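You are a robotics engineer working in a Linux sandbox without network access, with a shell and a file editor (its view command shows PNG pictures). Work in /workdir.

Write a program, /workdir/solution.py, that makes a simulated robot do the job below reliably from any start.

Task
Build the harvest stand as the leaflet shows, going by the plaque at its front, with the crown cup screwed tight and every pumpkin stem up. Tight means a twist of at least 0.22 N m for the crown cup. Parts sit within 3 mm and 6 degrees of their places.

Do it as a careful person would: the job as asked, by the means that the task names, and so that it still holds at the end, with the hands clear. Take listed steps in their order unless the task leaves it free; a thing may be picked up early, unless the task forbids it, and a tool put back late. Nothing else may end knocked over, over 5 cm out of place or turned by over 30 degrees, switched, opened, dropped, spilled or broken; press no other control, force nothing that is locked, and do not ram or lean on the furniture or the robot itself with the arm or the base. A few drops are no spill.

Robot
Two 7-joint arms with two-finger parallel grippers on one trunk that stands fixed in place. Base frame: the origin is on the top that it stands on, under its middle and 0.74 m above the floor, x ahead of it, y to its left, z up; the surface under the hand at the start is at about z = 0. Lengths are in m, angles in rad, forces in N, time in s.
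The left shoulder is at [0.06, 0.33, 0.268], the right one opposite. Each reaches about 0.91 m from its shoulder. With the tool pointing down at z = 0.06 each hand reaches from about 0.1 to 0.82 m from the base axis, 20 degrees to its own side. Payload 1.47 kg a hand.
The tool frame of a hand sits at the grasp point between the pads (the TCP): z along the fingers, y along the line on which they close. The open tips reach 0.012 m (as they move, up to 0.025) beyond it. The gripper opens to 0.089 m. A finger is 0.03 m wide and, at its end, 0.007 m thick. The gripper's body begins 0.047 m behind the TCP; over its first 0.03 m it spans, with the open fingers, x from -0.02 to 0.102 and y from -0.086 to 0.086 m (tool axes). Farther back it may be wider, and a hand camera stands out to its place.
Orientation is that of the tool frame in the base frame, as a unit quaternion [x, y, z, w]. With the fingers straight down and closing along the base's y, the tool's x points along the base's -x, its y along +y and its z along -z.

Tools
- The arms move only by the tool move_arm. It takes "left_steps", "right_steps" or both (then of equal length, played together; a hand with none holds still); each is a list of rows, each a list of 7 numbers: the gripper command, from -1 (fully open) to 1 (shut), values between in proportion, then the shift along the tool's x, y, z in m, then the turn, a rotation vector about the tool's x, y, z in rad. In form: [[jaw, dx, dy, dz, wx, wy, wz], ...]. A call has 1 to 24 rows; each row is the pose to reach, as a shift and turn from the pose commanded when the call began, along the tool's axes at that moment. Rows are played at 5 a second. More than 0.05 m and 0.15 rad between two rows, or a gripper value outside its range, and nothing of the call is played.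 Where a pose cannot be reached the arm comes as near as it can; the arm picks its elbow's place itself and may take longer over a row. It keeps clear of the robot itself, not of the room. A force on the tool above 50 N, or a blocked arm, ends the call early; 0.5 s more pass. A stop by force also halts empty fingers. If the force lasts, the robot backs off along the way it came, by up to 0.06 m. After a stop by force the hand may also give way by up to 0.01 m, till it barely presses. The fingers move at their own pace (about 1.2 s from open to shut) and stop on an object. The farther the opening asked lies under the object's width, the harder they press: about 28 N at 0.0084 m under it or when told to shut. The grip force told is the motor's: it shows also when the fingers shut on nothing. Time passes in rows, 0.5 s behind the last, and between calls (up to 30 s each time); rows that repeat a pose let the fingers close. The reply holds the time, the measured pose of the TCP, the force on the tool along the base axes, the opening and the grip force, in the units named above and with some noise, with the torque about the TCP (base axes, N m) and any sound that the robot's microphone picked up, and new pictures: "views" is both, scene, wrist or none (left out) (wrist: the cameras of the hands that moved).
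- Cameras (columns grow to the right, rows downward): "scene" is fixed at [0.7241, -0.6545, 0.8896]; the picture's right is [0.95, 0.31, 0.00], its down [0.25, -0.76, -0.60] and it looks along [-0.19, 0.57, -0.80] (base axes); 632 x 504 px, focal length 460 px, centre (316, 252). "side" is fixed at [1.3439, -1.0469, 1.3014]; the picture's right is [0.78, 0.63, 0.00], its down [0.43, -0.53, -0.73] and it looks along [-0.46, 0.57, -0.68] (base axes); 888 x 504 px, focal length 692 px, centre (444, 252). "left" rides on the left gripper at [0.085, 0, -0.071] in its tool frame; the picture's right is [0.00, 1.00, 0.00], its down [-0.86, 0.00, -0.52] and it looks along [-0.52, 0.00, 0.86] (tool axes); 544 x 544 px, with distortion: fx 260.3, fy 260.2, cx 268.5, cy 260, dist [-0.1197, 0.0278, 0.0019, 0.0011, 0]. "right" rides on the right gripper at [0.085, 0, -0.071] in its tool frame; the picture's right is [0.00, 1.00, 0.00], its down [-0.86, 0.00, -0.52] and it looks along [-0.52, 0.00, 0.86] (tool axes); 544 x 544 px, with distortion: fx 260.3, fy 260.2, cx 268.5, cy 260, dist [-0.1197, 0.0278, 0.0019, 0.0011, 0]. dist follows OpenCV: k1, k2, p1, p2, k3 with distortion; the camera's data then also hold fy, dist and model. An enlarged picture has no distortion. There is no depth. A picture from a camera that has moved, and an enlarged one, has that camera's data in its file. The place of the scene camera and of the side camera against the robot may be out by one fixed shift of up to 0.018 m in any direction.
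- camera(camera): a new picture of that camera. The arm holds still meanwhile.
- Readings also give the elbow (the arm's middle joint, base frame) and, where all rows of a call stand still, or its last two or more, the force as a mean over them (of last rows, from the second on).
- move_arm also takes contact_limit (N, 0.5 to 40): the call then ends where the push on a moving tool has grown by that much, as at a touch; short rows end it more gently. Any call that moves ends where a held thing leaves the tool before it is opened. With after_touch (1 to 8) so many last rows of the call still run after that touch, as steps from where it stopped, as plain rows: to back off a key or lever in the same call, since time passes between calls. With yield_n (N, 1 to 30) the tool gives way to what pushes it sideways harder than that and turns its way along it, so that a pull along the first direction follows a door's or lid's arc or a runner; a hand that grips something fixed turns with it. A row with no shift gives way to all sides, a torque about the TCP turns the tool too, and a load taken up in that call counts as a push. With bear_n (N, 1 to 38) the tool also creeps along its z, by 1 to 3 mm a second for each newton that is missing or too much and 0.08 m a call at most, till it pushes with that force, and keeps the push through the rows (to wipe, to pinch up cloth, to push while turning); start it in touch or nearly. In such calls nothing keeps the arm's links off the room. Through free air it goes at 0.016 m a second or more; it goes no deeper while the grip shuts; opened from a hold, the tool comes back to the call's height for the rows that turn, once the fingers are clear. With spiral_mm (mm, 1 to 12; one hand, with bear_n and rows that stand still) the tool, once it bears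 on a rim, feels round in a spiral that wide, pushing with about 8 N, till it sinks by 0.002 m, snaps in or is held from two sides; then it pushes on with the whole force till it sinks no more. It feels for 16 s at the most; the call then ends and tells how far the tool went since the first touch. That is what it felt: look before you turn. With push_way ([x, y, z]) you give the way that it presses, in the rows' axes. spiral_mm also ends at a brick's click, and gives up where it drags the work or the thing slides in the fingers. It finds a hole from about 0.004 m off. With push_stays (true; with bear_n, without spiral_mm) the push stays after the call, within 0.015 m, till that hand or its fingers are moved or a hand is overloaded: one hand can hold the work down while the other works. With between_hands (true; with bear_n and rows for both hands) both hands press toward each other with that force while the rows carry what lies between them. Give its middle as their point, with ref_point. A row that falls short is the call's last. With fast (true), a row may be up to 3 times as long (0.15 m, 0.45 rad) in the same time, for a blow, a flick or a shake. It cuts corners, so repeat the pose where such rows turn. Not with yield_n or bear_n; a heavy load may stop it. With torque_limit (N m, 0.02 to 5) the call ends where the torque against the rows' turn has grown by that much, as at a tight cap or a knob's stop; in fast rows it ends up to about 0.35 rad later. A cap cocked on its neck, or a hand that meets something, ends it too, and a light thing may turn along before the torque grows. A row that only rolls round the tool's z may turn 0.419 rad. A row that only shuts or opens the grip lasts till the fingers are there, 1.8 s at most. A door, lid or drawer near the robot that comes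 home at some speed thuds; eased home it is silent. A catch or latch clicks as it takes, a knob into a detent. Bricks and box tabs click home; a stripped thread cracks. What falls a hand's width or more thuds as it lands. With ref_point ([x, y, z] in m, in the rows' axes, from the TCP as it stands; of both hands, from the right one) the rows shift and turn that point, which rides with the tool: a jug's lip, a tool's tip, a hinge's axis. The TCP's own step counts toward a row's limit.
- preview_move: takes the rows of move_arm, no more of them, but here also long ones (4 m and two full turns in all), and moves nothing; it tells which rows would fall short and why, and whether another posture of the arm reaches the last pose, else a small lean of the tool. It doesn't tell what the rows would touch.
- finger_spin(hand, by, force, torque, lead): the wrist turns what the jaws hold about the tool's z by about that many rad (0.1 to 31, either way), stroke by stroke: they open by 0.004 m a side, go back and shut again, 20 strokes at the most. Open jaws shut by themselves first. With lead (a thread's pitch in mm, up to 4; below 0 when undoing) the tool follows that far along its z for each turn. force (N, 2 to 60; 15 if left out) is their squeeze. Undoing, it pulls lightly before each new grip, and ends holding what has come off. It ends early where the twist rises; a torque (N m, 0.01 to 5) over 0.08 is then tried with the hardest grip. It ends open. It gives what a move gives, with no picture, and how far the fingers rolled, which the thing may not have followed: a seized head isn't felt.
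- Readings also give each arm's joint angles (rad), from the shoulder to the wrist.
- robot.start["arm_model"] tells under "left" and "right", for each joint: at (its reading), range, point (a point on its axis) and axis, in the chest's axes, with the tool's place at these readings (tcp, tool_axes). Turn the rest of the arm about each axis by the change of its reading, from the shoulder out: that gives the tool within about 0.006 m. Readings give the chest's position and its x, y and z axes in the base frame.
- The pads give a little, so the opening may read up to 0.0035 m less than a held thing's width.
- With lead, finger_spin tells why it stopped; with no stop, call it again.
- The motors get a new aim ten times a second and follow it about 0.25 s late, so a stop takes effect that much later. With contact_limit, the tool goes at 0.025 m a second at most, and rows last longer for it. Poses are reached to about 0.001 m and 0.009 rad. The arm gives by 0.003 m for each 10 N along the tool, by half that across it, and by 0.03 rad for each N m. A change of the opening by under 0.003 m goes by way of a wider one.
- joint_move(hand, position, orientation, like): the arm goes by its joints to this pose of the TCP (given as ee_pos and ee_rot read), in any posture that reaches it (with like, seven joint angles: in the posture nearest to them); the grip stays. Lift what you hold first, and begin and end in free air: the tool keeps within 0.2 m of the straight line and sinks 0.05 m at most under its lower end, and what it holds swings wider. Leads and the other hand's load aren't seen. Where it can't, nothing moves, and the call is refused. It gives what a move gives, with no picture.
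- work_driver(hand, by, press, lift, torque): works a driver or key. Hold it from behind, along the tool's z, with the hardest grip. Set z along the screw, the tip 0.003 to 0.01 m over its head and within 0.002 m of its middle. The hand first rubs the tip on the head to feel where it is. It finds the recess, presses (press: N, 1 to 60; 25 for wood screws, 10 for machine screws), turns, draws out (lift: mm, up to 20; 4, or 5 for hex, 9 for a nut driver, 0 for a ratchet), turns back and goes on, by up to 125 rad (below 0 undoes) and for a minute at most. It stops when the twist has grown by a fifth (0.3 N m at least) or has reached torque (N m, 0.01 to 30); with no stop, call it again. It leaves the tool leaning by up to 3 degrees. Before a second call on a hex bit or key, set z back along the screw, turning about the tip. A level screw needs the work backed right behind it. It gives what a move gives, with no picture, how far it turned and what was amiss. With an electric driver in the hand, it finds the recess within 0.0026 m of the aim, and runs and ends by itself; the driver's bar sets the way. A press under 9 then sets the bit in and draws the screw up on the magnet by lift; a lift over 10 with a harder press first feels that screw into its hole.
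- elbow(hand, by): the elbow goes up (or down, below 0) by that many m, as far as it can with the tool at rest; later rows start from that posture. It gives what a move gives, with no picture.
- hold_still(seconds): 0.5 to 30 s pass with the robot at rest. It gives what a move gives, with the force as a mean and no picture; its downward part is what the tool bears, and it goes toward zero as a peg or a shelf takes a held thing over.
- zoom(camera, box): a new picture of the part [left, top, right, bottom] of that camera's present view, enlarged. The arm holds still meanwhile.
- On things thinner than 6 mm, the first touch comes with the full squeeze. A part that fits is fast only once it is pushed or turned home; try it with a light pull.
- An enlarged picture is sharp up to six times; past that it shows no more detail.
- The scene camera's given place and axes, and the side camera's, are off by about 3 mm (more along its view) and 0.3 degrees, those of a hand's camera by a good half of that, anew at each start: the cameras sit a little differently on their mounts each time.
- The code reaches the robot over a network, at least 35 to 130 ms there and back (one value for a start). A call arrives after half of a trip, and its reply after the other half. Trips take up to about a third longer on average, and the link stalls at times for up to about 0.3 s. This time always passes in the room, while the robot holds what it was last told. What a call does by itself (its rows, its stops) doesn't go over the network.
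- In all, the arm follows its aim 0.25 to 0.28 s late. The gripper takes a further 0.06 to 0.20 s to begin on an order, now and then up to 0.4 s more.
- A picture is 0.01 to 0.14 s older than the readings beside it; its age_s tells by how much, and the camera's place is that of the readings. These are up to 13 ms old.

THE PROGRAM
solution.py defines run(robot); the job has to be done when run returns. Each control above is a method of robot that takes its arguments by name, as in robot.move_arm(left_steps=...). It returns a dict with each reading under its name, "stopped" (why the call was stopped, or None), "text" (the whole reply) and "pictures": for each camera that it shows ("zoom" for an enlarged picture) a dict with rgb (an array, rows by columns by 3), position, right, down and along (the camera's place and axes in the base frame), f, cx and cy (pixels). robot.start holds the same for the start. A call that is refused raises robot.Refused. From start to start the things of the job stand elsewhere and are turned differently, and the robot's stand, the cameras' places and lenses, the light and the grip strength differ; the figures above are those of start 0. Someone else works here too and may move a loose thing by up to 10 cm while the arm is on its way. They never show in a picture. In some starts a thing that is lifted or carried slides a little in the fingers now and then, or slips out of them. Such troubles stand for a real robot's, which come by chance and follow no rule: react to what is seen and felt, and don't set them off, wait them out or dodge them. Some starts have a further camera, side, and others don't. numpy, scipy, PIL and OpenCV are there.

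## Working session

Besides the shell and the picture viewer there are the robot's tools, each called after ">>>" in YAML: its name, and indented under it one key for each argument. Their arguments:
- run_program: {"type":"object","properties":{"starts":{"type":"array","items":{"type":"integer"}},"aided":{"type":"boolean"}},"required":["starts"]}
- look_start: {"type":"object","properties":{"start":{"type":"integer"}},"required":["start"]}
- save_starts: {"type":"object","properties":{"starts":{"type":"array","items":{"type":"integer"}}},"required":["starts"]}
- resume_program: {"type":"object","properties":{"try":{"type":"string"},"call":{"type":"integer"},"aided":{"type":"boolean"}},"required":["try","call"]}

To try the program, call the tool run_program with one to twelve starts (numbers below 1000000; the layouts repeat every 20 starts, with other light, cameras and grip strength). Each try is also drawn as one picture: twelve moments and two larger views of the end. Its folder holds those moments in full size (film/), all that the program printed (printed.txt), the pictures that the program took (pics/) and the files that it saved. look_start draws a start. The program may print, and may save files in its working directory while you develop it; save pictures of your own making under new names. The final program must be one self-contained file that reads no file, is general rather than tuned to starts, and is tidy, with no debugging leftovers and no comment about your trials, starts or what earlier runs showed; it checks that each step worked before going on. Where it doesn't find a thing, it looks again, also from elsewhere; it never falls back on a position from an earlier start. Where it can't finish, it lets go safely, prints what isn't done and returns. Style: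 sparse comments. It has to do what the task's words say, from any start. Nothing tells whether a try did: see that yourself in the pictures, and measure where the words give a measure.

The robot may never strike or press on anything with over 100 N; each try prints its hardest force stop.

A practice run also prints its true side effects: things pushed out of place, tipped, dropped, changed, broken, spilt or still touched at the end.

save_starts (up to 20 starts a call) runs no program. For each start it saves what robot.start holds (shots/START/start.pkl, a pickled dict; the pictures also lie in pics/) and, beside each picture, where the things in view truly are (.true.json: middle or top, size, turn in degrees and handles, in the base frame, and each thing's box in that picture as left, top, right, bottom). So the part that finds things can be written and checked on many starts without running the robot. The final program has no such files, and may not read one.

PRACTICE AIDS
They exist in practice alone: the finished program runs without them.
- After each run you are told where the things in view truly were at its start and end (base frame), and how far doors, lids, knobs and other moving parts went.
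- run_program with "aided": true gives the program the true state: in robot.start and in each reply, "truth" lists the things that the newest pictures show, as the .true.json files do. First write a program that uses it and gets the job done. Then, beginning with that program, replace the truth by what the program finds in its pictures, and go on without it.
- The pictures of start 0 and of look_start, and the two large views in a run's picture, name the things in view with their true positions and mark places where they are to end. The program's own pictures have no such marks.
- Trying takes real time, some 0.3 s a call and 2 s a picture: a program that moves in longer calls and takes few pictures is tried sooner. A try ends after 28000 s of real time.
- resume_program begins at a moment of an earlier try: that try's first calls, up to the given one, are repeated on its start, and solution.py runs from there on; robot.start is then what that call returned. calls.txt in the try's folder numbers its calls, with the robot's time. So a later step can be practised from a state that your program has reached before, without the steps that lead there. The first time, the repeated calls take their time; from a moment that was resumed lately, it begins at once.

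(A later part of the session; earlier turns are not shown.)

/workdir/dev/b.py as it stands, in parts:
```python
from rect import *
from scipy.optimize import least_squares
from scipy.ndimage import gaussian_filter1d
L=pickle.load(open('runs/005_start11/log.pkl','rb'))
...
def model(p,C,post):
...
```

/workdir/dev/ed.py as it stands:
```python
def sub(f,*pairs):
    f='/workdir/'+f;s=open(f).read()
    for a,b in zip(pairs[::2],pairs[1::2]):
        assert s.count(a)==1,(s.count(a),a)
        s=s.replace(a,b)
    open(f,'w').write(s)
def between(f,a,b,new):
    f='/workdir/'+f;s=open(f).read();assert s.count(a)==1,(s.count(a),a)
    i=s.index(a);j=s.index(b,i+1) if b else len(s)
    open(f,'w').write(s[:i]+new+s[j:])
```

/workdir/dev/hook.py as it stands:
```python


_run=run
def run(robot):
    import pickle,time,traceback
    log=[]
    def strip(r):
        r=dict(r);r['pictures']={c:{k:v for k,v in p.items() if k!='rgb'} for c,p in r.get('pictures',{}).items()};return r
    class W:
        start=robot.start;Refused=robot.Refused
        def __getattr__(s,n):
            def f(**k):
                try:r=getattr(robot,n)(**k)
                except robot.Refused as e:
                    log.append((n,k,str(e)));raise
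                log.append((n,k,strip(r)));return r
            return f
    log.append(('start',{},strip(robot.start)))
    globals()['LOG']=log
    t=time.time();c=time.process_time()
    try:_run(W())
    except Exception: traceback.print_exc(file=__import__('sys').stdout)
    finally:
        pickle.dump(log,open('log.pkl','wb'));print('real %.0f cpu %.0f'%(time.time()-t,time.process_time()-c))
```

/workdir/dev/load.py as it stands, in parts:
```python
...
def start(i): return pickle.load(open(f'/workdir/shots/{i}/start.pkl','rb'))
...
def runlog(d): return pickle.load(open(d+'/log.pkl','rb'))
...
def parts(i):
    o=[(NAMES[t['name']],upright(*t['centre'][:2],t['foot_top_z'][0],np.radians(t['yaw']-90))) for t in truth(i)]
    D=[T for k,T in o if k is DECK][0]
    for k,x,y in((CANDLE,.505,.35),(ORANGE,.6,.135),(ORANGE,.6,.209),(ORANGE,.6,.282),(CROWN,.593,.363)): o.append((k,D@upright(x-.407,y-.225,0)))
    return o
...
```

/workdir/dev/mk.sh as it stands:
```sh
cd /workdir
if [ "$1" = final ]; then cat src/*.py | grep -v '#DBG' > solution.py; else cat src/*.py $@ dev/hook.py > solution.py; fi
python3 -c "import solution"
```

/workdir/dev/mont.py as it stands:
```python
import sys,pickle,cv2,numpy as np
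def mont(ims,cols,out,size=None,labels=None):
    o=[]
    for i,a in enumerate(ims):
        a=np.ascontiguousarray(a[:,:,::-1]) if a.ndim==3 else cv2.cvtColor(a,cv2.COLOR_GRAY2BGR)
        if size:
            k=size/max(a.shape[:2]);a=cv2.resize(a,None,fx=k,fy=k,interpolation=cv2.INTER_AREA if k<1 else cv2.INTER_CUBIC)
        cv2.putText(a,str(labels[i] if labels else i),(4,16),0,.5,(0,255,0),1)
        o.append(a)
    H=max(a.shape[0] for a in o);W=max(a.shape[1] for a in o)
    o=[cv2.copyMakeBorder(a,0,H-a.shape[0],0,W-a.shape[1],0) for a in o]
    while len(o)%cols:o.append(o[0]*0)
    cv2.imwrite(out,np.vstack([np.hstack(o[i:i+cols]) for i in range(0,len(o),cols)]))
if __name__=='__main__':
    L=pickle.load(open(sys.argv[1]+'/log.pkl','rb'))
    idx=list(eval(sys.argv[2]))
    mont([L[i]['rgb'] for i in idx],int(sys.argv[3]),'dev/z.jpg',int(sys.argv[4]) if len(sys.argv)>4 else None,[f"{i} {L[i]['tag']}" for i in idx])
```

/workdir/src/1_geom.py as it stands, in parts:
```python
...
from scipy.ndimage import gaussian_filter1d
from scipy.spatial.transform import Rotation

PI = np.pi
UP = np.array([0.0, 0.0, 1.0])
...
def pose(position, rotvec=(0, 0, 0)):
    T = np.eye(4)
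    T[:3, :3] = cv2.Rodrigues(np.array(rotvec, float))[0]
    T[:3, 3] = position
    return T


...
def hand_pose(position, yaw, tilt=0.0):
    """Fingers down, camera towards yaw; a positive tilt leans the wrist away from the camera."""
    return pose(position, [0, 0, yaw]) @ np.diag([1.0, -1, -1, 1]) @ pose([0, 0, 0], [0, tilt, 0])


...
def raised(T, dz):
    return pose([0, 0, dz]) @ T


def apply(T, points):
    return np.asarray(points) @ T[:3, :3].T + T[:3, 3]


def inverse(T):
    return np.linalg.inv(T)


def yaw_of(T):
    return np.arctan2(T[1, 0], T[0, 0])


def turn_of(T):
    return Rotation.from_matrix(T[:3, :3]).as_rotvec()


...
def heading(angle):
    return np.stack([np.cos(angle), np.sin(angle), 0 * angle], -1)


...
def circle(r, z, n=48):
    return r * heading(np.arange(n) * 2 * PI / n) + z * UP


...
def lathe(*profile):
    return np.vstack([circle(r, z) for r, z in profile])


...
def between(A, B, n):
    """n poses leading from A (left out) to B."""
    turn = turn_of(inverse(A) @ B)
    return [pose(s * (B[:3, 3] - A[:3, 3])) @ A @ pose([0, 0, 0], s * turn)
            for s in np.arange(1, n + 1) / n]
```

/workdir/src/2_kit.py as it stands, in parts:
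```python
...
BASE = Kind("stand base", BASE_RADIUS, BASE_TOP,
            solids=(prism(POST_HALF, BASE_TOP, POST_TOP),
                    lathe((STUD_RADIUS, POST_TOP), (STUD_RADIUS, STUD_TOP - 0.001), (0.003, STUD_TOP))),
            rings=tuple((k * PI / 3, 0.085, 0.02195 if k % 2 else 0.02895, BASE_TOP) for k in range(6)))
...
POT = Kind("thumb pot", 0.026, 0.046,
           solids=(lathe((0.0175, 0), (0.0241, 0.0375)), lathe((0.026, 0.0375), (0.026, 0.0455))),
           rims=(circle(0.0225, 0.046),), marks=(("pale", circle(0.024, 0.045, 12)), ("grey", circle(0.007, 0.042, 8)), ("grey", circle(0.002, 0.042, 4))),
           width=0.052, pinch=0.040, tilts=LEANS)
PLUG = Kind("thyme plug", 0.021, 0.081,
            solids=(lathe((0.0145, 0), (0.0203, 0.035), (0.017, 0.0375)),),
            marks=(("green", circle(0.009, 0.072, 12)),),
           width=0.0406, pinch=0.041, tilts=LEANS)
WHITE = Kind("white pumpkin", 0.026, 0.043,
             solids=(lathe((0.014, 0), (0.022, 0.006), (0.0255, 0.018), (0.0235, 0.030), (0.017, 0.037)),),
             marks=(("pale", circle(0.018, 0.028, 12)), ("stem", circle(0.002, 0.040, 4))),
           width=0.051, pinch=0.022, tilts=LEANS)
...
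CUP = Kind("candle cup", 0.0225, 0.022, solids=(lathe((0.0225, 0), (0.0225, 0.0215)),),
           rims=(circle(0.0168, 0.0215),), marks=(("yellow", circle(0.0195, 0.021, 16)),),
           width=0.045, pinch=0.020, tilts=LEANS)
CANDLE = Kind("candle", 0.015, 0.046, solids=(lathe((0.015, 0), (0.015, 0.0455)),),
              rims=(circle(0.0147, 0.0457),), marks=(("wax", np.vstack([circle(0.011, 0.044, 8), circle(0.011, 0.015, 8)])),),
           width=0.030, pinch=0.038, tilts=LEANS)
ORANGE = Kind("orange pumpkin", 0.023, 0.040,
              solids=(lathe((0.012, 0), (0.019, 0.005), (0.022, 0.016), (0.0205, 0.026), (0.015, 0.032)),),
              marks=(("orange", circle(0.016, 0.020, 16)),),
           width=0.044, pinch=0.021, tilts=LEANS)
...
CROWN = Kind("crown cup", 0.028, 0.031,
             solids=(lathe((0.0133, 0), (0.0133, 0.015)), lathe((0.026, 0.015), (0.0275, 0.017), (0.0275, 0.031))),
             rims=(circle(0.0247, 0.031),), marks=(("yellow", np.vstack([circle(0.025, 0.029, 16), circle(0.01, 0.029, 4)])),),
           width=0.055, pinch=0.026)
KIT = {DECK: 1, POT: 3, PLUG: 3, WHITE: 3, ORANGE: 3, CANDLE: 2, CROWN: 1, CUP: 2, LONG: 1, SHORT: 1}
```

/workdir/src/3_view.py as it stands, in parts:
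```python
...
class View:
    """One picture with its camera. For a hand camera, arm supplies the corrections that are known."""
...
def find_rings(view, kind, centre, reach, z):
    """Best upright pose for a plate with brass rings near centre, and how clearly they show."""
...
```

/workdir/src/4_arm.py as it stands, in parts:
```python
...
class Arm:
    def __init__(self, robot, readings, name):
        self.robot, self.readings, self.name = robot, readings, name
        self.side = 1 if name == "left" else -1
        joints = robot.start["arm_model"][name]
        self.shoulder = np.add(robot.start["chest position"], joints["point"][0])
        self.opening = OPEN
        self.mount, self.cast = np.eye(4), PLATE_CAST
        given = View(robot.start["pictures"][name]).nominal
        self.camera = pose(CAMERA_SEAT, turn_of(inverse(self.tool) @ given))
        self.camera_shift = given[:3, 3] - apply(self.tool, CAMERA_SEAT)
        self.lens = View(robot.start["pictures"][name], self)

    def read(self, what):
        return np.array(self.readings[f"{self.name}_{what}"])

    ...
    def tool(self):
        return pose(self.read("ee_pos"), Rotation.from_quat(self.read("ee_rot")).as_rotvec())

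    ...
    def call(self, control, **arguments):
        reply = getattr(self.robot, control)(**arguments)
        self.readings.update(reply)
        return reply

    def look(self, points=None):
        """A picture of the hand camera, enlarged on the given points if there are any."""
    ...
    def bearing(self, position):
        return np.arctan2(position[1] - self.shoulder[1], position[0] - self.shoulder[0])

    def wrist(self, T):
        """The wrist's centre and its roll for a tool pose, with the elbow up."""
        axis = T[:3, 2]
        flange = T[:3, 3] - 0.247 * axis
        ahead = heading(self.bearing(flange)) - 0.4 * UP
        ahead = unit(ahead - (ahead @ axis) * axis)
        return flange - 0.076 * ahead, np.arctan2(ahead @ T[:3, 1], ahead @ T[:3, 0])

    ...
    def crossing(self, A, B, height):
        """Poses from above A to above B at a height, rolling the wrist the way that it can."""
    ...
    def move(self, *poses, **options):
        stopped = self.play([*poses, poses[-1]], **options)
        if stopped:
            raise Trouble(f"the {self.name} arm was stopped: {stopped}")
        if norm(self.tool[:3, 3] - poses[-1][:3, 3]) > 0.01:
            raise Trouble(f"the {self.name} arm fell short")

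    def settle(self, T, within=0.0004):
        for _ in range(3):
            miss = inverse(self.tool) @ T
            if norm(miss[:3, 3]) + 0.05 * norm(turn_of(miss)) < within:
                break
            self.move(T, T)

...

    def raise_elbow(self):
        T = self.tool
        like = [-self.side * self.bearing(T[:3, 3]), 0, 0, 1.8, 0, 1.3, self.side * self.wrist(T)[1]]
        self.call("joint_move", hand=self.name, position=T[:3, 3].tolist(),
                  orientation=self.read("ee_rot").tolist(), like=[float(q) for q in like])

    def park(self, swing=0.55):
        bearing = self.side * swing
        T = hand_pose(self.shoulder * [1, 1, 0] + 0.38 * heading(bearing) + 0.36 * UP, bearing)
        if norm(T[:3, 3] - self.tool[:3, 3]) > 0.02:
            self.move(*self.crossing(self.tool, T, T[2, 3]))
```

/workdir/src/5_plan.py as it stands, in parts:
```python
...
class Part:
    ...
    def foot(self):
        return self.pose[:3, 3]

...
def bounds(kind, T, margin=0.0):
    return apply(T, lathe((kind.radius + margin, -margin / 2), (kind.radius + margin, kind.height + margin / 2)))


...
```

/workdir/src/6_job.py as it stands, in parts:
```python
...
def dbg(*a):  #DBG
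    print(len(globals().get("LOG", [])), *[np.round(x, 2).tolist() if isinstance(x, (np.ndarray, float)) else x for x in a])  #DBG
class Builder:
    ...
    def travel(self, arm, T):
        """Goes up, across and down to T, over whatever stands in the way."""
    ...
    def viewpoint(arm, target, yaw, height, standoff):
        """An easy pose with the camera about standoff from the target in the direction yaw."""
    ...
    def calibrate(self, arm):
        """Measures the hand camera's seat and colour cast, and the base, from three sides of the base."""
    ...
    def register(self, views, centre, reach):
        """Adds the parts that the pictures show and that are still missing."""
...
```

View /workdir/dev/z.jpg

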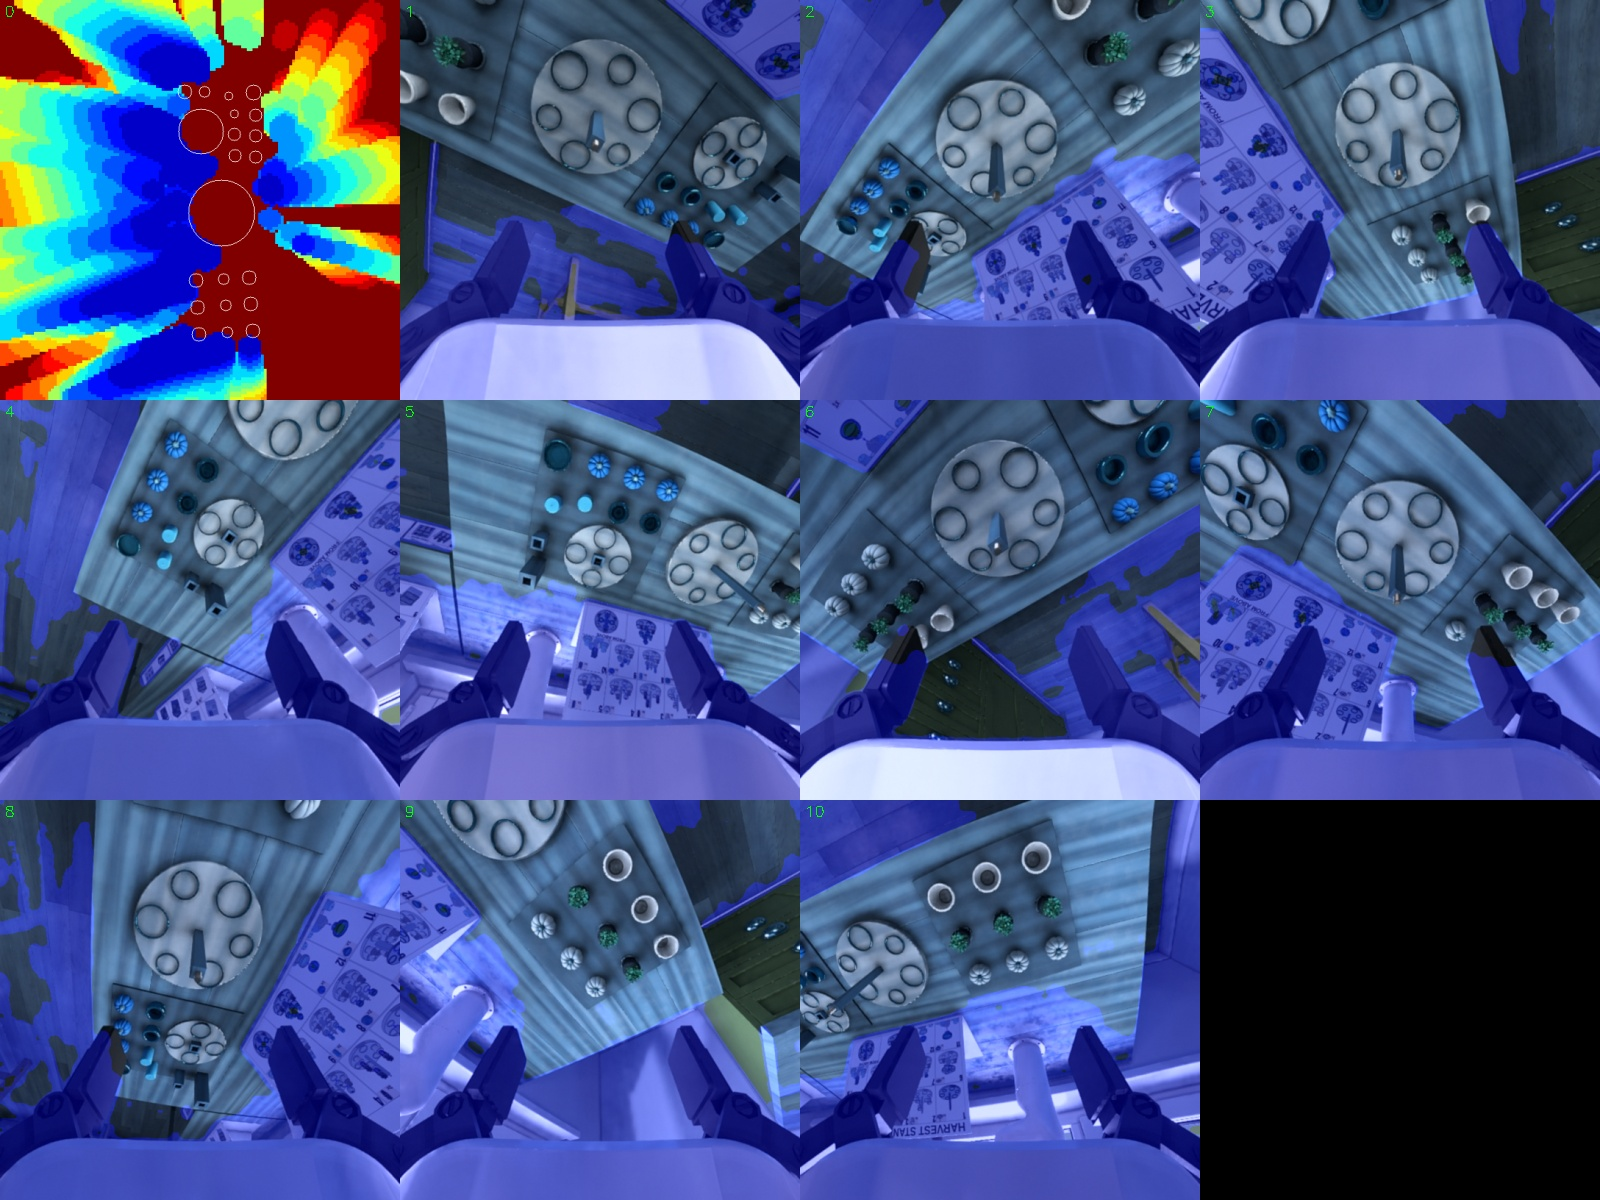

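```bash
cd /workdir/dev && cat > a.py <<'E'
from ed import *
sub('src/1_geom.py','from scipy.spatial.transform import Rotation','from scipy.optimize import least_squares\nfrom scipy.spatial.transform import Rotation')
sub('src/4_arm.py','''        joints = robot.start["arm_model"][name]
        self.shoulder = np.add(robot.start["chest position"], joints["point"][0])
''','''        self.model = {key: np.array(value) for key, value in robot.start["arm_model"][name].items()}
        self.chest = pose(robot.start["chest position"])
        self.shoulder = apply(self.chest, self.model["point"][0])
''')
between('src/4_arm.py','    def raise_elbow(self):','    def park(','''    def tool_at(self, joints):
        T = self.chest
        for point, axis, turn in zip(self.model["point"], self.model["axis"], joints - self.model["at"]):
            T = T @ pose(point, turn * axis) @ pose(-point)
        return T @ pose(self.model["tcp"], Rotation.from_matrix(self.model["tool_axes"].T).as_rotvec())

    def raise_elbow(self):
        """Untwists the upper arm, so that the elbow stands over the line from shoulder to wrist."""
        T = self.tool

        def miss(joints):
            error = inverse(T) @ self.tool_at(joints)
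            return np.r_[error[:3, 3], 0.2 * turn_of(error), joints[2]]

        guess = [-self.side * self.bearing(T[:3, 3]), 0, 0, 1.8, 0, 1.3, self.side * self.wrist(T)[1]]
        self.call("joint_move", hand=self.name, position=T[:3, 3].tolist(),
                  orientation=self.read("ee_rot").tolist(), like=least_squares(miss, guess).x.tolist())

''')
E
python3 a.py
cat > job1.py <<'E'

def run(robot):
    import pickle
    b=Builder(robot);self=b;out={'pairs':[],'close':[]}
    def J(a,t): dbg(t,a.name,a.read('joint angles'),a.read('elbow'),a.tool[:3,3])
    def keep(v):
        v=copy(v);v.rgb=v.rgb.astype(np.uint8);v.__dict__.pop('colours',None);return v.__dict__
    views = [arm.lens for arm in self.arms] + [View(self.robot.start["pictures"]["scene"])]
    score, T = max((find_rings(view, BASE, [0.45, 0.0], 0.45, 0.0) for view in views), key=lambda f: f[0])
    self.base = Part(BASE, T);self.parts.append(self.base)
    regular=abs(self.base.foot[1]+.045)<.02
    for arm in self.arms:
        arm.move(raised(arm.tool, 0.36 - arm.tool[2, 3]));J(arm,'start')
        if regular:
            r=arm.call('elbow',hand=arm.name,by=0.2);J(arm,'elbow');print(r['text'][:200])
        arm.raise_elbow();J(arm,'raised')
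    def pair(arm):
        a=arm.look();arm.move(pose([0.035,0,0])@arm.tool);arm.settle(arm.tool);out['pairs'].append((keep(a),keep(arm.look())));J(arm,'pair')
    for arm in self.arms:
        self.calibrate(arm);pair(arm)
        front = yaw_of(self.base.pose)
        target = self.base.foot + 0.31 * heading(front + arm.side * PI / 2)
        views = []
        for turn in (-1.0, 0.3):
            self.travel(arm, self.viewpoint(arm, target, front + arm.side * turn, 0.45, 0.1))
            views.append(arm.look(target + circle(0.22, 0.05)));pair(arm)
        self.register(views, target, 0.27)
    dbg(len(self.parts))
    out['parts']=[(p.kind.name,p.pose) for p in self.parts]
    try:
      if regular:
        for arm,kinds in((self.arms[1],(WHITE,PLUG,POT,BASE)),(self.arms[0],(CROWN,ORANGE,CUP,CANDLE,BASE))):
            for kind in kinds:
                p=[p for p in self.parts if p.kind is kind][0]
                for k,turn in enumerate((-2.1,-0.7,0.7,2.1)):
                    T=hand_pose(p.foot+(0.25 if kind is BASE else 0.105)*UP,arm.bearing(p.foot)+turn)
                    if k==0:self.travel(arm,T)
                    else: arm.move(*arm.crossing(arm.tool,T,T[2,3]))
                    e=[]
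                    for j in range(3):
                        e.append((arm.tool-T)[:3,3]*1000)
                        if k%2:arm.call('hold_still',seconds=0.5)
                        else:arm.move(T)
                    if kind in(POT,CUP):dbg(k,np.array(e))
                    v=arm.look(bounds(kind,p.pose,0.012)) if kind is not BASE else arm.look(apply(p.pose,lathe((0.03,0.16),(0.03,0.215))))
                    out['close'].append((arm.name,kind.name,p.pose,keep(v)))
                    if kind is BASE: out['close'].append((arm.name,kind.name,p.pose,keep(arm.look(bounds(kind,p.pose)))))
                J(arm,kind.name)
    finally: pickle.dump(out,open('out.pkl','wb'))
E
cd .. && sh dev/mk.sh dev/job1.py
```

```text
(no output)
```

>>> run_program:
  starts: [0,1,17]
  aided: true

```text
start 0: the program ran to its end; ended at 404 s after 267 calls; force stops 0; side effects: none; picture: runs/008_start0/film.png
truly, at the start (base frame, m): stand base middle [0.475, -0.045, 0.103], turned 90.0 degrees; thumb pot middle [0.586, -0.462, 0.031], turned 94.0 degrees; thyme plug middle [0.497, -0.467, 0.049], turned 94.0 degrees; baby pumpkin middle [0.397, -0.474, 0.029], turned 94.0 degrees; thumb pot middle [0.58, -0.367, 0.031], turned 94.0 degrees; thyme plug middle [0.491, -0.372, 0.049], turned 94.0 degrees; baby pumpkin middle [0.391, -0.379, 0.029], turned 134.0 degrees; thumb pot middle [0.574, -0.272, 0.031], turned 94.0 degrees; thyme plug middle [0.485, -0.277, 0.049], turned 94.0 degrees; baby pumpkin middle [0.385, -0.284, 0.029], turned 174.0 degrees; long spacer middle [0.347, 0.382, 0.056], turned 90.0 degrees; short spacer middle [0.417, 0.382, 0.033], turned 90.0 degrees; round deck middle [0.404, 0.242, 0.02], turned 90.0 degrees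; candle cup middle [0.522, 0.157, 0.019], turned 90.0 degrees; beeswax candle middle [0.522, 0.305, 0.031], turned 90.0 degrees; candle cup middle [0.522, 0.232, 0.019], turned 90.0 degrees
truly, at the end (base frame, m): stand base middle [0.475, -0.045, 0.103], turned 90.0 degrees; thumb pot middle [0.586, -0.462, 0.031], turned 94.0 degrees; thyme plug middle [0.497, -0.467, 0.049], turned 94.0 degrees; baby pumpkin middle [0.397, -0.474, 0.029], turned 94.0 degrees; thumb pot middle [0.58, -0.367, 0.031], turned 94.0 degrees; thyme plug middle [0.491, -0.372, 0.049], turned 94.0 degrees; baby pumpkin middle [0.391, -0.379, 0.029], turned 134.0 degrees; thumb pot middle [0.574, -0.272, 0.031], turned 94.0 degrees; thyme plug middle [0.485, -0.277, 0.049], turned 94.0 degrees; baby pumpkin middle [0.385, -0.284, 0.029], turned 174.0 degrees; long spacer middle [0.347, 0.382, 0.056], turned 90.0 degrees; short spacer middle [0.417, 0.382, 0.033], turned 90.0 degrees; round deck middle [0.404, 0.242, 0.02], turned 90.0 degrees; candle cup middle [0.522, 0.157, 0.019], turned 90.0 degrees; beeswax candle middle [0.522, 0.305, 0.031], turned 90.0 degrees; candle cup middle [0.522, 0.232, 0.019], turned 90.0 degrees
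ft_ft_force: [-0.4, -0.4, -0.8]
left_ft_torque: [-0.02, -0.03, -0.01]
left_finger_gap: 0.0888
left_finger_force:
7 raised right [0.69, -0.26, -0.04, 1.94, -0.01, 1.47, -2.49] [0.04, -0.35, 0.56] [0.38, -0.09, 0.36]
21 calib left 0.92 [0.72, 0.71, 0.71] [475.07, -45.12, 0.0] -0.06 [0.61, 0.13, -2.13] [-3.16, -1.91, 0.28]
24 pair left [0.87, 0.39, -0.25, 1.31, 0.09, 1.45, 1.79] [0.17, 0.22, 0.52] [0.51, -0.04, 0.31]
30 pair left [0.53, -0.03, -0.36, 1.63, -0.01, 1.54, -0.83] [0.11, 0.32, 0.56] [0.52, 0.25, 0.38]
35 pair left [0.44, -0.02, -0.3, 1.64, -0.01, 1.52, 0.44] [0.1, 0.33, 0.56] [0.52, 0.27, 0.38]
48 calib right 0.95 [0.78, 0.67, 0.73] [474.99, -45.52, 0.0] 0.24 [-0.29, -3.17, 3.81] [-5.55, 3.3, -2.01]
51 pair right [0.56, 0.18, -0.0, 1.59, 0.0, 1.37, 1.85] [0.15, -0.28, 0.55] [0.51, -0.05, 0.31]
57 pair right [0.29, -0.06, -0.3, 1.67, -0.02, 1.52, -1.01] [0.09, -0.34, 0.56] [0.52, -0.34, 0.38]
62 pair right [0.2, -0.02, -0.26, 1.63, -0.0, 1.53, 0.24] [0.1, -0.33, 0.56] [0.53, -0.36, 0.38]
62 21
83 white pumpkin right [0.66, -0.38, -0.83, 2.67, -0.4, 0.78, -1.79] [0.02, -0.41, 0.55] [0.39, -0.38, 0.11]
105 thyme plug right [-0.1, 0.05, 0.01, 2.35, 0.0, 0.74, -2.1] [0.13, -0.34, 0.56] [0.49, -0.37, 0.11]
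111 0 [[-1.73, -2.2, -1.3], [0.87, -0.2, 0.1], [0.47, 0.9, 0.2]]
116 1 [[-0.33, 0.7, -0.3], [-0.33, 0.7, -0.1], [-0.33, 0.7, -0.2]]
121 2 [[-0.23, 0.6, 0.5], [-0.13, 0.6, -0.9], [-0.03, -0.4, 1.3]]
126 3 [[-0.63, 0.6, 0.2], [-0.53, 0.6, 0.3], [-0.53, 0.7, 0.3]]
127 thumb pot right [-0.61, 0.36, 0.58, 2.0, -0.26, 0.86, -1.91] [0.2, -0.39, 0.53] [0.58, -0.37, 0.11]
153 stand base right [-0.63, 0.4, 1.42, 1.84, -0.41, 1.26, -1.8] [0.19, -0.36, 0.54] [0.48, -0.05, 0.25]
176 crown cup left [0.98, 0.9, -1.34, 1.88, 0.96, 1.2, 1.49] [0.23, 0.16, 0.44] [0.59, 0.38, 0.11]
198 orange pumpkin left [1.29, 0.96, -1.3, 1.73, 0.98, 1.25, 1.52] [0.18, 0.1, 0.42] [0.6, 0.15, 0.11]
204 0 [[0.51, -1.24, -2.4], [-0.39, 0.26, 0.8], [0.21, 0.16, 0.8]]
209 1 [[-0.29, 0.16, 0.5], [-0.29, 0.06, 0.6], [-0.29, 0.06, 0.6]]
214 2 [[-0.39, -0.44, -0.3], [-0.39, -0.44, -0.4], [0.21, 0.96, 0.6]]
219 3 [[-0.39, -0.44, -0.8], [-0.49, -0.54, -0.8], [-0.49, -0.54, -0.8]]
220 candle cup left [1.59, 0.95, -1.47, 2.03, 1.02, 1.23, 1.42] [0.11, 0.09, 0.44] [0.52, 0.16, 0.11]
242 candle left [2.55, -0.17, -2.48, 2.23, -0.15, 0.78, 2.21] [0.15, 0.35, 0.55] [0.52, 0.3, 0.11]
268 stand base left [2.99, -0.56, -1.98, 1.58, -0.52, 1.35, 2.43] [0.24, 0.31, 0.51] [0.48, -0.05, 0.25]
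real 254 cpu 9

start 1: the program ran to its end; ended at 177 s after 131 calls; force stops 0; side effects: none; picture: runs/008_start1/film.png
truly, at the start (base frame, m): stand base middle [0.458, -0.035, 0.103], turned 136.0 degrees; thumb pot middle [0.827, -0.27, 0.031], turned 134.0 degrees; thyme plug middle [0.763, -0.332, 0.049], turned 134.0 degrees; baby pumpkin middle [0.691, -0.402, 0.029], turned 134.0 degrees; thumb pot middle [0.761, -0.202, 0.031], turned 134.0 degrees; thyme plug middle [0.697, -0.264, 0.049], turned 134.0 degrees; baby pumpkin middle [0.625, -0.333, 0.029], turned 174.0 degrees; thumb pot middle [0.696, -0.133, 0.031], turned 134.0 degrees; thyme plug middle [0.631, -0.195, 0.049], turned 134.0 degrees; baby pumpkin middle [0.559, -0.265, 0.029], turned -146.0 degrees; long spacer middle [0.06, 0.152, 0.056], turned 135.0 degrees; short spacer middle [0.11, 0.202, 0.033], turned 135.0 degrees; round deck middle [0.199, 0.093, 0.02], turned 135.0 degrees; candle cup middle [0.343, 0.117, 0.019], turned 135.0 degrees; beeswax candle middle [0.238, 0.221, 0.031], turned 135.0 degrees; candle cup middle [0.29, 0.17, 0.019], turned 135.0 degrees
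truly, at the end (base frame, m): stand base middle [0.458, -0.035, 0.103], turned 136.0 degrees; thumb pot middle [0.827, -0.27, 0.031], turned 134.0 degrees; thyme plug middle [0.763, -0.332, 0.049], turned 134.0 degrees; baby pumpkin middle [0.691, -0.402, 0.029], turned 134.0 degrees; thumb pot middle [0.761, -0.202, 0.031], turned 134.0 degrees; thyme plug middle [0.697, -0.264, 0.049], turned 134.0 degrees; baby pumpkin middle [0.625, -0.333, 0.029], turned 174.0 degrees; thumb pot middle [0.696, -0.133, 0.031], turned 134.0 degrees; thyme plug middle [0.631, -0.195, 0.049], turned 134.0 degrees; baby pumpkin middle [0.559, -0.265, 0.029], turned -146.0 degrees; long spacer middle [0.06, 0.152, 0.056], turned 135.0 degrees; short spacer middle [0.11, 0.202, 0.033], turned 135.0 degrees; round deck middle [0.199, 0.093, 0.02], turned 135.0 degrees; candle cup middle [0.343, 0.117, 0.019], turned 135.0 degrees; beeswax candle middle [0.238, 0.221, 0.031], turned 135.0 degrees; candle cup middle [0.29, 0.17, 0.019], turned 135.0 degrees
84] [0.03, 0.38, 0.56] [0.43, 0.26, 0.36]
time_s: 3.9
left_ee_pos: [0.4333, 0.2568, 0.3597]
left_ee_rot: [0.0, 1.0, 0.0, 0.0]
left_ft_force: [1.0, 0.3, -0.4]
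left_ft_torque: [0.0, -0.01, -0.04]
left_finger_gap: 0.089
left_finger_force: 0.0
le
4 raised left [0.19, -0.32, 0.0, 1.99, 0.0, 1.47, -2.95] [0.02, 0.34, 0.56] [0.43, 0.26, 0.36]
5 start right [0.98, -0.36, -0.31, 2.0, -0.11, 1.49, -2.45] [0.04, -0.39, 0.56] [0.37, -0.12, 0.36]
6 elbow right [0.98, -0.36, -0.32, 2.0, -0.11, 1.49, -2.45] [0.04, -0.39, 0.56] [0.37, -0.12, 0.36]
time_s: 7.0
left_ee_pos: [0.4334, 0.2571, 0.3598]
left_ee_rot: [-0.001, 1.0, 0.0, 0.0]
left_ft_force: [-0.7, 0.3, 0.0]
left_ft_torque: [0.0, 0.0, 0.02]
left_finger_gap: 0.089
left_finger_force: 0.1
le
7 raised right [0.6, -0.34, -0.01, 2.0, -0.0, 1.48, -2.55] [0.02, -0.36, 0.56] [0.37, -0.12, 0.36]
21 calib left 0.95 [0.69, 0.59, 0.55] [458.42, -35.31, 0.0] 46.15 [-0.34, -0.26, 1.88] [4.35, 2.42, 1.89]
24 pair left [0.74, 0.31, -0.06, 1.41, 0.01, 1.42, 1.84] [0.17, 0.24, 0.53] [0.5, -0.03, 0.31]
29 pair left [0.74, -0.37, -0.19, 1.96, -0.07, 1.54, 0.37] [0.03, 0.38, 0.56] [0.38, 0.16, 0.38]
34 pair left [0.6, -0.47, -0.19, 2.05, -0.09, 1.56, 0.78] [-0.01, 0.39, 0.55] [0.38, 0.22, 0.38]
47 calib right 0.9 [0.82, 0.66, 0.62] [458.06, -35.38, 0.0] 45.85 [-0.11, -2.24, 1.76] [0.18, -3.4, 3.29]
50 pair right [0.53, 0.15, 0.06, 1.62, -0.01, 1.37, 1.86] [0.14, -0.28, 0.55] [0.49, -0.04, 0.31]
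57 pair right [0.1, 0.44, 0.24, 1.03, -0.1, 1.69, -2.24] [0.23, -0.3, 0.51] [0.62, -0.18, 0.38]
63 pair right [0.11, 0.56, -0.01, 1.04, 0.17, 1.17, -0.45] [0.26, -0.31, 0.49] [0.76, -0.23, 0.35]
63 19
84 white pumpkin right [-0.19, 0.44, 0.2, 1.81, -0.1, 0.9, -2.03] [0.23, -0.35, 0.51] [0.62, -0.33, 0.11]
106 thyme plug right [-0.24, 0.58, 0.56, 1.68, -0.36, 0.98, -1.88] [0.26, -0.35, 0.49] [0.63, -0.2, 0.11]
Traceback (most recent call last):
  File "solution.py", line 1074, in run
    try:_run(W())
        ~~~~^^^^^
  File "solution.py", line 1041, in run
    if k==0:self.travel(arm,T)
            ~~~~~~~~~~~^^^^^^^
  File "solution.py", line 767, in travel
    arm.move(*arm.crossing(arm.tool, T, height)[:1], *arm.crossing(arm.tool, T, height), raised(T, height - T[2, 3]), T)
    ~~~~~~~~^^^^^^^^^^^^^^^^^^^^^^^^^^^^^^^^^^^^^^^^^^^^^^^^^^^^^^^^^^^^^^^^^^^^^^^^^^^^^^^^^^^^^^^^^^^^^^^^^^^^^^^^^^^^
  File "solution.py", line 600, in move
    raise Trouble(f"the {self.name} arm fell short")
<run_path>.Trouble: the right arm fell short
real 130 cpu 9

start 17: the program ran to its end; ended at 121 s after 85 calls; force stops 0; side effects: none; picture: runs/008_start17/film.png
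truly, at the start (base frame, m): stand base middle [0.437, -0.045, 0.103], turned 136.0 degrees; thumb pot middle [0.796, -0.233, 0.031], turned 139.0 degrees; thyme plug middle [0.737, -0.3, 0.049], turned 139.0 degrees; baby pumpkin middle [0.672, -0.376, 0.029], turned 139.0 degrees; thumb pot middle [0.724, -0.171, 0.031], turned 139.0 degrees; thyme plug middle [0.665, -0.238, 0.049], turned 139.0 degrees; baby pumpkin middle [0.6, -0.314, 0.029], turned 179.0 degrees; thumb pot middle [0.652, -0.108, 0.031], turned 139.0 degrees; thyme plug middle [0.593, -0.176, 0.049], turned 139.0 degrees; baby pumpkin middle [0.528, -0.252, 0.029], turned -141.0 degrees; long spacer middle [0.06, 0.152, 0.056], turned 135.0 degrees; short spacer middle [0.11, 0.202, 0.033], turned 135.0 degrees; round deck middle [0.199, 0.093, 0.02], turned 135.0 degrees; candle cup middle [0.343, 0.117, 0.019], turned 135.0 degrees; beeswax candle middle [0.238, 0.221, 0.031], turned 135.0 degrees; candle cup middle [0.29, 0.17, 0.019], turned 135.0 degrees
truly, at the end (base frame, m): stand base middle [0.437, -0.045, 0.103], turned 136.0 degrees; thumb pot middle [0.796, -0.233, 0.031], turned 139.0 degrees; thyme plug middle [0.737, -0.3, 0.049], turned 139.0 degrees; baby pumpkin middle [0.672, -0.376, 0.029], turned 139.0 degrees; thumb pot middle [0.724, -0.171, 0.031], turned 139.0 degrees; thyme plug middle [0.665, -0.238, 0.049], turned 139.0 degrees; baby pumpkin middle [0.6, -0.314, 0.029], turned 179.0 degrees; thumb pot middle [0.652, -0.108, 0.031], turned 139.0 degrees; thyme plug middle [0.593, -0.176, 0.049], turned 139.0 degrees; baby pumpkin middle [0.528, -0.252, 0.029], turned -141.0 degrees; long spacer middle [0.06, 0.152, 0.056], turned 135.0 degrees; short spacer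 middle [0.11, 0.202, 0.033], turned 135.0 degrees; round deck middle [0.199, 0.093, 0.02], turned 135.0 degrees; candle cup middle [0.343, 0.117, 0.019], turned 135.0 degrees; beeswax candle middle [0.238, 0.221, 0.031], turned 135.0 degrees; candle cup middle [0.29, 0.17, 0.019], turned 135.0 degrees
, -2.52] [0.07, 0.42, 0.56] [0.42, 0.18, 0.36]
3 elbow left [1.1, -0.35, -0.58, 1.95, -0.19, 1.49, -2.58] [0.06, 0.4, 0.56] [0.42, 0.18, 0.36]
time_s: 3.2
left_ee_pos: [0.4248, 0.1828, 0.3609]
left_ee_rot: [0.0, 1.0, 0.0, 0.0]
left_ft_force: [0.8, 1.2, -0.8]
left_ft_torque: [0.02, 0.01, -0.01]
left_finger_gap: 0.0891
left_finger_force: 0.1
l
4 raised left [0.38, -0.28, 0.0, 1.95, 0.0, 1.47, -2.76] [0.03, 0.34, 0.57] [0.43, 0.18, 0.36]
5 start right [-0.0, -0.31, -0.55, 1.93, -0.16, 1.48, 2.62] [0.01, -0.36, 0.56] [0.37, -0.58, 0.36]
6 elbow right [-0.0, -0.31, -0.55, 1.93, -0.16, 1.48, 2.62] [0.01, -0.36, 0.56] [0.37, -0.58, 0.36]
time_s: 6.6
left_ee_pos: [0.4251, 0.1826, 0.3612]
left_ee_rot: [0.0, 1.0, -0.001, 0.001]
left_ft_force: [0.4, -0.2, 0.0]
left_ft_torque: [0.02, 0.02, -0.03]
left_finger_gap: 0.0891
left_finger_force: 
7 raised right [-0.67, -0.26, 0.0, 1.93, 0.0, 1.47, 2.47] [0.04, -0.31, 0.56] [0.37, -0.58, 0.36]
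18 calib left 0.99 [0.87, 0.76, 0.74] [437.22, -45.08, 0.0] 46.19 [-0.97, -1.22, -4.22] [-2.43, 1.69, -0.7]
21 pair left [0.79, 0.26, -0.07, 1.48, 0.02, 1.4, 1.83] [0.15, 0.24, 0.54] [0.47, -0.04, 0.31]
26 pair left [0.84, -0.42, -0.22, 1.99, -0.09, 1.56, 0.45] [0.02, 0.39, 0.55] [0.36, 0.15, 0.38]
31 pair left [0.58, -0.51, -0.27, 2.07, -0.13, 1.56, 0.95] [-0.01, 0.39, 0.55] [0.38, 0.26, 0.38]
46 calib right 0.88 [0.87, 0.69, 0.66] [437.64, -44.98, 0.0] 45.97 [-0.53, -1.31, 3.43] [-3.87, -2.25, 1.05]
49 pair right [0.49, 0.07, 0.11, 1.72, -0.01, 1.36, 1.86] [0.12, -0.29, 0.56] [0.47, -0.05, 0.31]
56 pair right [0.18, 0.45, 0.14, 1.02, -0.06, 1.68, -2.0] [0.23, -0.29, 0.51] [0.62, -0.17, 0.38]
62 pair right [0.14, 0.44, -0.1, 1.13, 0.13, 1.4, -0.46] [0.23, -0.31, 0.51] [0.69, -0.26, 0.36]
62 21
83 white pumpkin right [-0.18, 0.37, 0.23, 1.91, -0.1, 0.87, -2.03] [0.21, -0.35, 0.52] [0.6, -0.31, 0.11]
Traceback (most recent call last):
  File "solution.py", line 1074, in run
    try:_run(W())
        ~~~~^^^^^
  File "solution.py", line 1041, in run
    if k==0:self.travel(arm,T)
            ~~~~~~~~~~~^^^^^^^
  File "solution.py", line 767, in travel
    arm.move(*arm.crossing(arm.tool, T, height)[:1], *arm.crossing(arm.tool, T, height), raised(T, height - T[2, 3]), T)
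    ~~~~~~~~^^^^^^^^^^^^^^^^^^^^^^^^^^^^^^^^^^^^^^^^^^^^^^^^^^^^^^^^^^^^^^^^^^^^^^^^^^^^^^^^^^^^^^^^^^^^^^^^^^^^^^^^^^^^
  File "solution.py", line 600, in move
    raise Trouble(f"the {self.name} arm fell short")
<run_path>.Trouble: the right arm fell short
real 91 cpu 8
```

```bash
cd /workdir/dev && cat > a.py <<'E'
from load import *
np.set_printoptions(precision=1,suppress=True,linewidth=200)
L=runlog('../runs/008_start0')
h='right'
P=lambda r:pose(r[h+'_ee_pos'],Rotation.from_quat(r[h+'_ee_rot']).as_rotvec())
C=P(L[0][2])
for i,(n,a,r) in enumerate(L[:135]):
    if n=='joint_move' and a['hand']==h: C=pose(a['position'],Rotation.from_quat(a['orientation']).as_rotvec())
    if n=='move_arm' and h+'_steps' in a:
        row=a[h+'_steps'][-1];C0=C;C=C@pose(row[1:4],row[4:])
        if i>60:print(i,len(a[h+'_steps']),(C-C0)[:3,3]*1000,'err',(P(r)-C)[:3,3]*1000,turn_of(P(r)@inverse(C))*1000)
print(L[100][2]['text']);print({k:v for k,v in L[100][2].items() if k not in('text','truth')})
E
python3 a.py
```

```text
62 16 [-117.5  -17.     0.2] err [-0.4 -0.1  0. ] [ 0.8 -2.  -2.6]
63 10 [ -17.    -2.  -266.2] err [-1.8 -1.9 -2.1] [-0.  -0.2 -1.2]
64 2 [1.9 2.1 2.1] err [-0.5 -0.7 -0.6] [-2.7  0.7  0.1]
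65 2 [-1.3 -1.2 -1.5] err [-0.6 -0.8 -0.6] [-3.6  2.5  1.4]
66 2 [0.1 0.2 0. ] err [-1.  -0.1 -0.7] [-4.4  4.3  2.8]
68 14 [ 0.4 -0.8 -0. ] err [0.9 0.2 0. ] [1.4 3.4 3.5]
73 14 [-2.2 -0.1 -0.7] err [ 0.8  0.3 -0.1] [2.2 4.4 4.3]
74 2 [ 0.4 -0.2  0.2] err [ 0.3  0.7 -0.4] [-1.1  1.4  4.4]
75 2 [ 0.5 -0.3  0.3] err [ 0.4 -0.4 -0.8] [-0.5 -0.5  0.6]
76 2 [-0.1  1.1  0.4] err [-0.1 -0.2 -0.4] [ 0.  -2.5 -3.1]
78 14 [ 0.3  0.1 -0.7] err [-0.5 -0.3 -0.5] [-0.7 -3.1 -3.2]
83 20 [ 42.    2.4 207.1] err [ 0.1 -0.1 -0.1] [ 0.5  2.  -3.1]
84 14 [40.1  3.2 -0.1] err [ 1.2  0.5 -0.6] [ 0.1  4.8 -4.6]
85 13 [  17.6    0.5 -206.5] err [0.5 0.6 0.3] [0.1 0.3 2.5]
86 2 [-0.3 -0.1 -0.9] err [-0.2  0.3  0.5] [-0.7 -6.8  0.6]
87 2 [ 0.7  0.2 -0.2] err [0.2 0.3 0.8] [-4.3 -4.2  1.4]
88 2 [-0.5  0.  -0.3] err [-0.3  0.2 -0.1] [ 1.9  1.2 -0.4]
90 14 [0.8 0.1 1.1] err [ 1.  -0.3 -0. ] [-0.5  0.6  1.1]
95 14 [-1.3  0.6 -0.2] err [ 0.4  0.3 -0.4] [ 1.3 -0.6  0. ]
96 2 [ 0.3 -0.8  0.3] err [ 0.4 -0.1 -0.7] [ 3.8 -1.9 -1.5]
97 2 [0.  0.4 0.3] err [ 0.4 -0.4 -1. ] [ 6.3 -3.2 -3.1]
98 2 [0.  0.3 0.3] err [ 0.6 -0.3 -0.1] [-3.1  0.1 -4.6]
100 14 [-0.5 -0.3 -0.9] err [ 0.1 -0.3 -0.4] [-4.4 -3.4 -1.8]
105 20 [ 37.5   1.1 207. ] err [-0.1  0.1 -0.1] [-0.3  2.1 -6.7]
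106 14 [36.3  2.5 -0. ] err [0.5 1.3 0.9] [-1.7 -2.3  0.8]
107 13 [  14.7   -0.3 -208. ] err [-0.7 -1.3 -0.4] [ 0.1 -1.3 -0.5]
108 2 [1.7 2.2 1.3] err [ 0.2 -1.5 -0.3] [ 1.  -3.1 -1.9]
109 2 [-0.9  0.2 -0.1] err [ 0.6 -0.6 -0.1] [ 1.9 -4.9 -3.3]
110 2 [-0.5 -0.9 -0.2] err [ 0.3 -1.1  0.1] [ 2.9 -6.6 -4.7]
112 14 [ 0.3  0.5 -0. ] err [ 0.  -0.4 -0.4] [-0.2 -0.6 -2.8]
117 14 [ 0.4 -0.6  0.1] err [-0.3  0.1  0.3] [-3.2  0.  -0.3]
118 2 [ 0.2 -0.6 -0.5] err [-0.4  0.7 -0.6] [-3.9  1.9  0.8]
119 2 [ 0.1 -0.6  0.9] err [-0.4  0.3  0.7] [-6.4  3.2  1.9]
120 2 [ 0.   0.4 -1.3] err [ 0.2 -0.2  0.3] [ 3.7 -1.9  3. ]
122 14 [-0.8  0.5  0.3] err [-0.3  0.4  0.5] [-0.  -3.8 -3.6]
127 20 [-50.3 154.4 207.1] err [-0.4 -0.2  0.5] [-1.3 -0.6  1.4]
128 14 [-49.9 156.1  -0.1] err [ 0.3  0.9 -0.5] [-2.4 -5.   0.6]
129 5 [ -4.9  10.1 -69.2] err [-0.3  0.3 -1.3] [-1.  -3.5  0.7]
130 2 [0.9 0.4 0.7] err [-0.2  0.6 -1.1] [ 0.3 -2.   0.9]
131 2 [-0.1 -0.2 -0.2] err [-0.2  0.7 -0.9] [ 1.7 -0.6  1. ]
132 2 [-0.  -0.1 -0.2] err [ 0.3 -0.4 -0.5] [3.1 0.9 1.1]
time_s: 150.3
left_ee_pos: [0.3836, 0.5279, 0.3591]
left_ee_rot: [0.963, 0.271, 0.001, 0.001]
left_ft_force: [0.4, 0.0, -0.5]
left_ft_torque: [0.0, 0.03, -0.01]
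left_finger_gap: 0.0888
left_finger_force: 0.1
left_joint angles: [0.236, -0.428, -0.613, 1.993, -0.239, 1.504, 0.23]
left_elbow: [-0.0133, 0.3768, 0.5512]
right_ee_pos: [0.4905, -0.3715, 0.1127]
right_ee_rot: [0.538, 0.843, 0.001, 0.002]
right_ft_force: [0.1, -0.4, -0.3]
right_ft_torque: [0.01, 0.02, 0.0]
right_finger_gap: 0.0889
right_finger_force: 0.1
right_joint angles: [-0.106, 0.047, 0.009, 2.349, 0.002, 0.742, -2.103]
right_elbow: [0.126, -0.3347, 0.5578]
right joints allow a turn about the tool's z of: [5.061, -0.873]
chest position: [0.0001, -0.0001, 0.268]
chest axes: [[1.0, 0.0, 0.0], [0.0, 1.0, 0.0], [0.0, 0.0, 1.0]]
{'stopped': None, 'time_s': 150.3, 'left_ee_pos': [0.3836, 0.5279, 0.3591], 'left_ee_rot': [0.963, 0.271, 0.001, 0.001], 'left_ft_force': [0.4, 0.0, -0.5], 'left_ft_torque': [0.0, 0.03, -0.01], 'left_finger_gap': 0.0888, 'left_finger_force': 0.1, 'left_joint angles': [0.236, -0.428, -0.613, 1.993, -0.239, 1.504, 0.23], 'left_elbow': [-0.0133, 0.3768, 0.5512], 'right_ee_pos': [0.4905, -0.3715, 0.1127], 'right_ee_rot': [0.538, 0.843, 0.001, 0.002], 'right_ft_force': [0.1, -0.4, -0.3], 'right_ft_torque': [0.01, 0.02, 0.0], 'right_finger_gap': 0.0889, 'right_finger_force': 0.1, 'right_joint angles': [-0.106, 0.047, 0.009, 2.349, 0.002, 0.742, -2.103], 'right_elbow': [0.126, -0.3347, 0.5578], "right joints allow a turn about the tool's z of": [5.061, -0.873], 'chest position': [0.0001, -0.0001, 0.268], 'chest axes': [[1.0, 0.0, 0.0], [0.0, 1.0, 0.0], [0.0, 0.0, 1.0]], 'pictures': {}}
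```

```bash
cd /workdir/dev && cat >> load.py <<'E'
def unkeep(d):
    v=View.__new__(View);v.__dict__.update(d);v.rgb=v.rgb.astype(np.float32);return v
KINDS={k.name:k for k in [BASE,*KIT]}
def u8(v): return np.ascontiguousarray(v.rgb.astype(np.uint8))
np.set_printoptions(precision=2,suppress=True,linewidth=200)
E
cat > a.py <<'E'
from load import *
o=pickle.load(open('../runs/008_start0/out.pkl','rb'))
print([(i,a,k) for i,(a,k,T,v) in enumerate(o['close'])][::4])
mont([o['close'][i][3]['rgb'] for i in (0,1,4,5,8,12,14,20,21,24,25,28,29,32,33,36)],4,'z.jpg',480)
E
python3 a.py
```

```text
[(0, 'right', 'white pumpkin'), (4, 'right', 'thyme plug'), (8, 'right', 'thumb pot'), (12, 'right', 'stand base'), (16, 'right', 'stand base'), (20, 'left', 'crown cup'), (24, 'left', 'orange pumpkin'), (28, 'left', 'candle cup'), (32, 'left', 'candle'), (36, 'left', 'stand base'), (40, 'left', 'stand base')]
```

View /workdir/dev/z.jpg

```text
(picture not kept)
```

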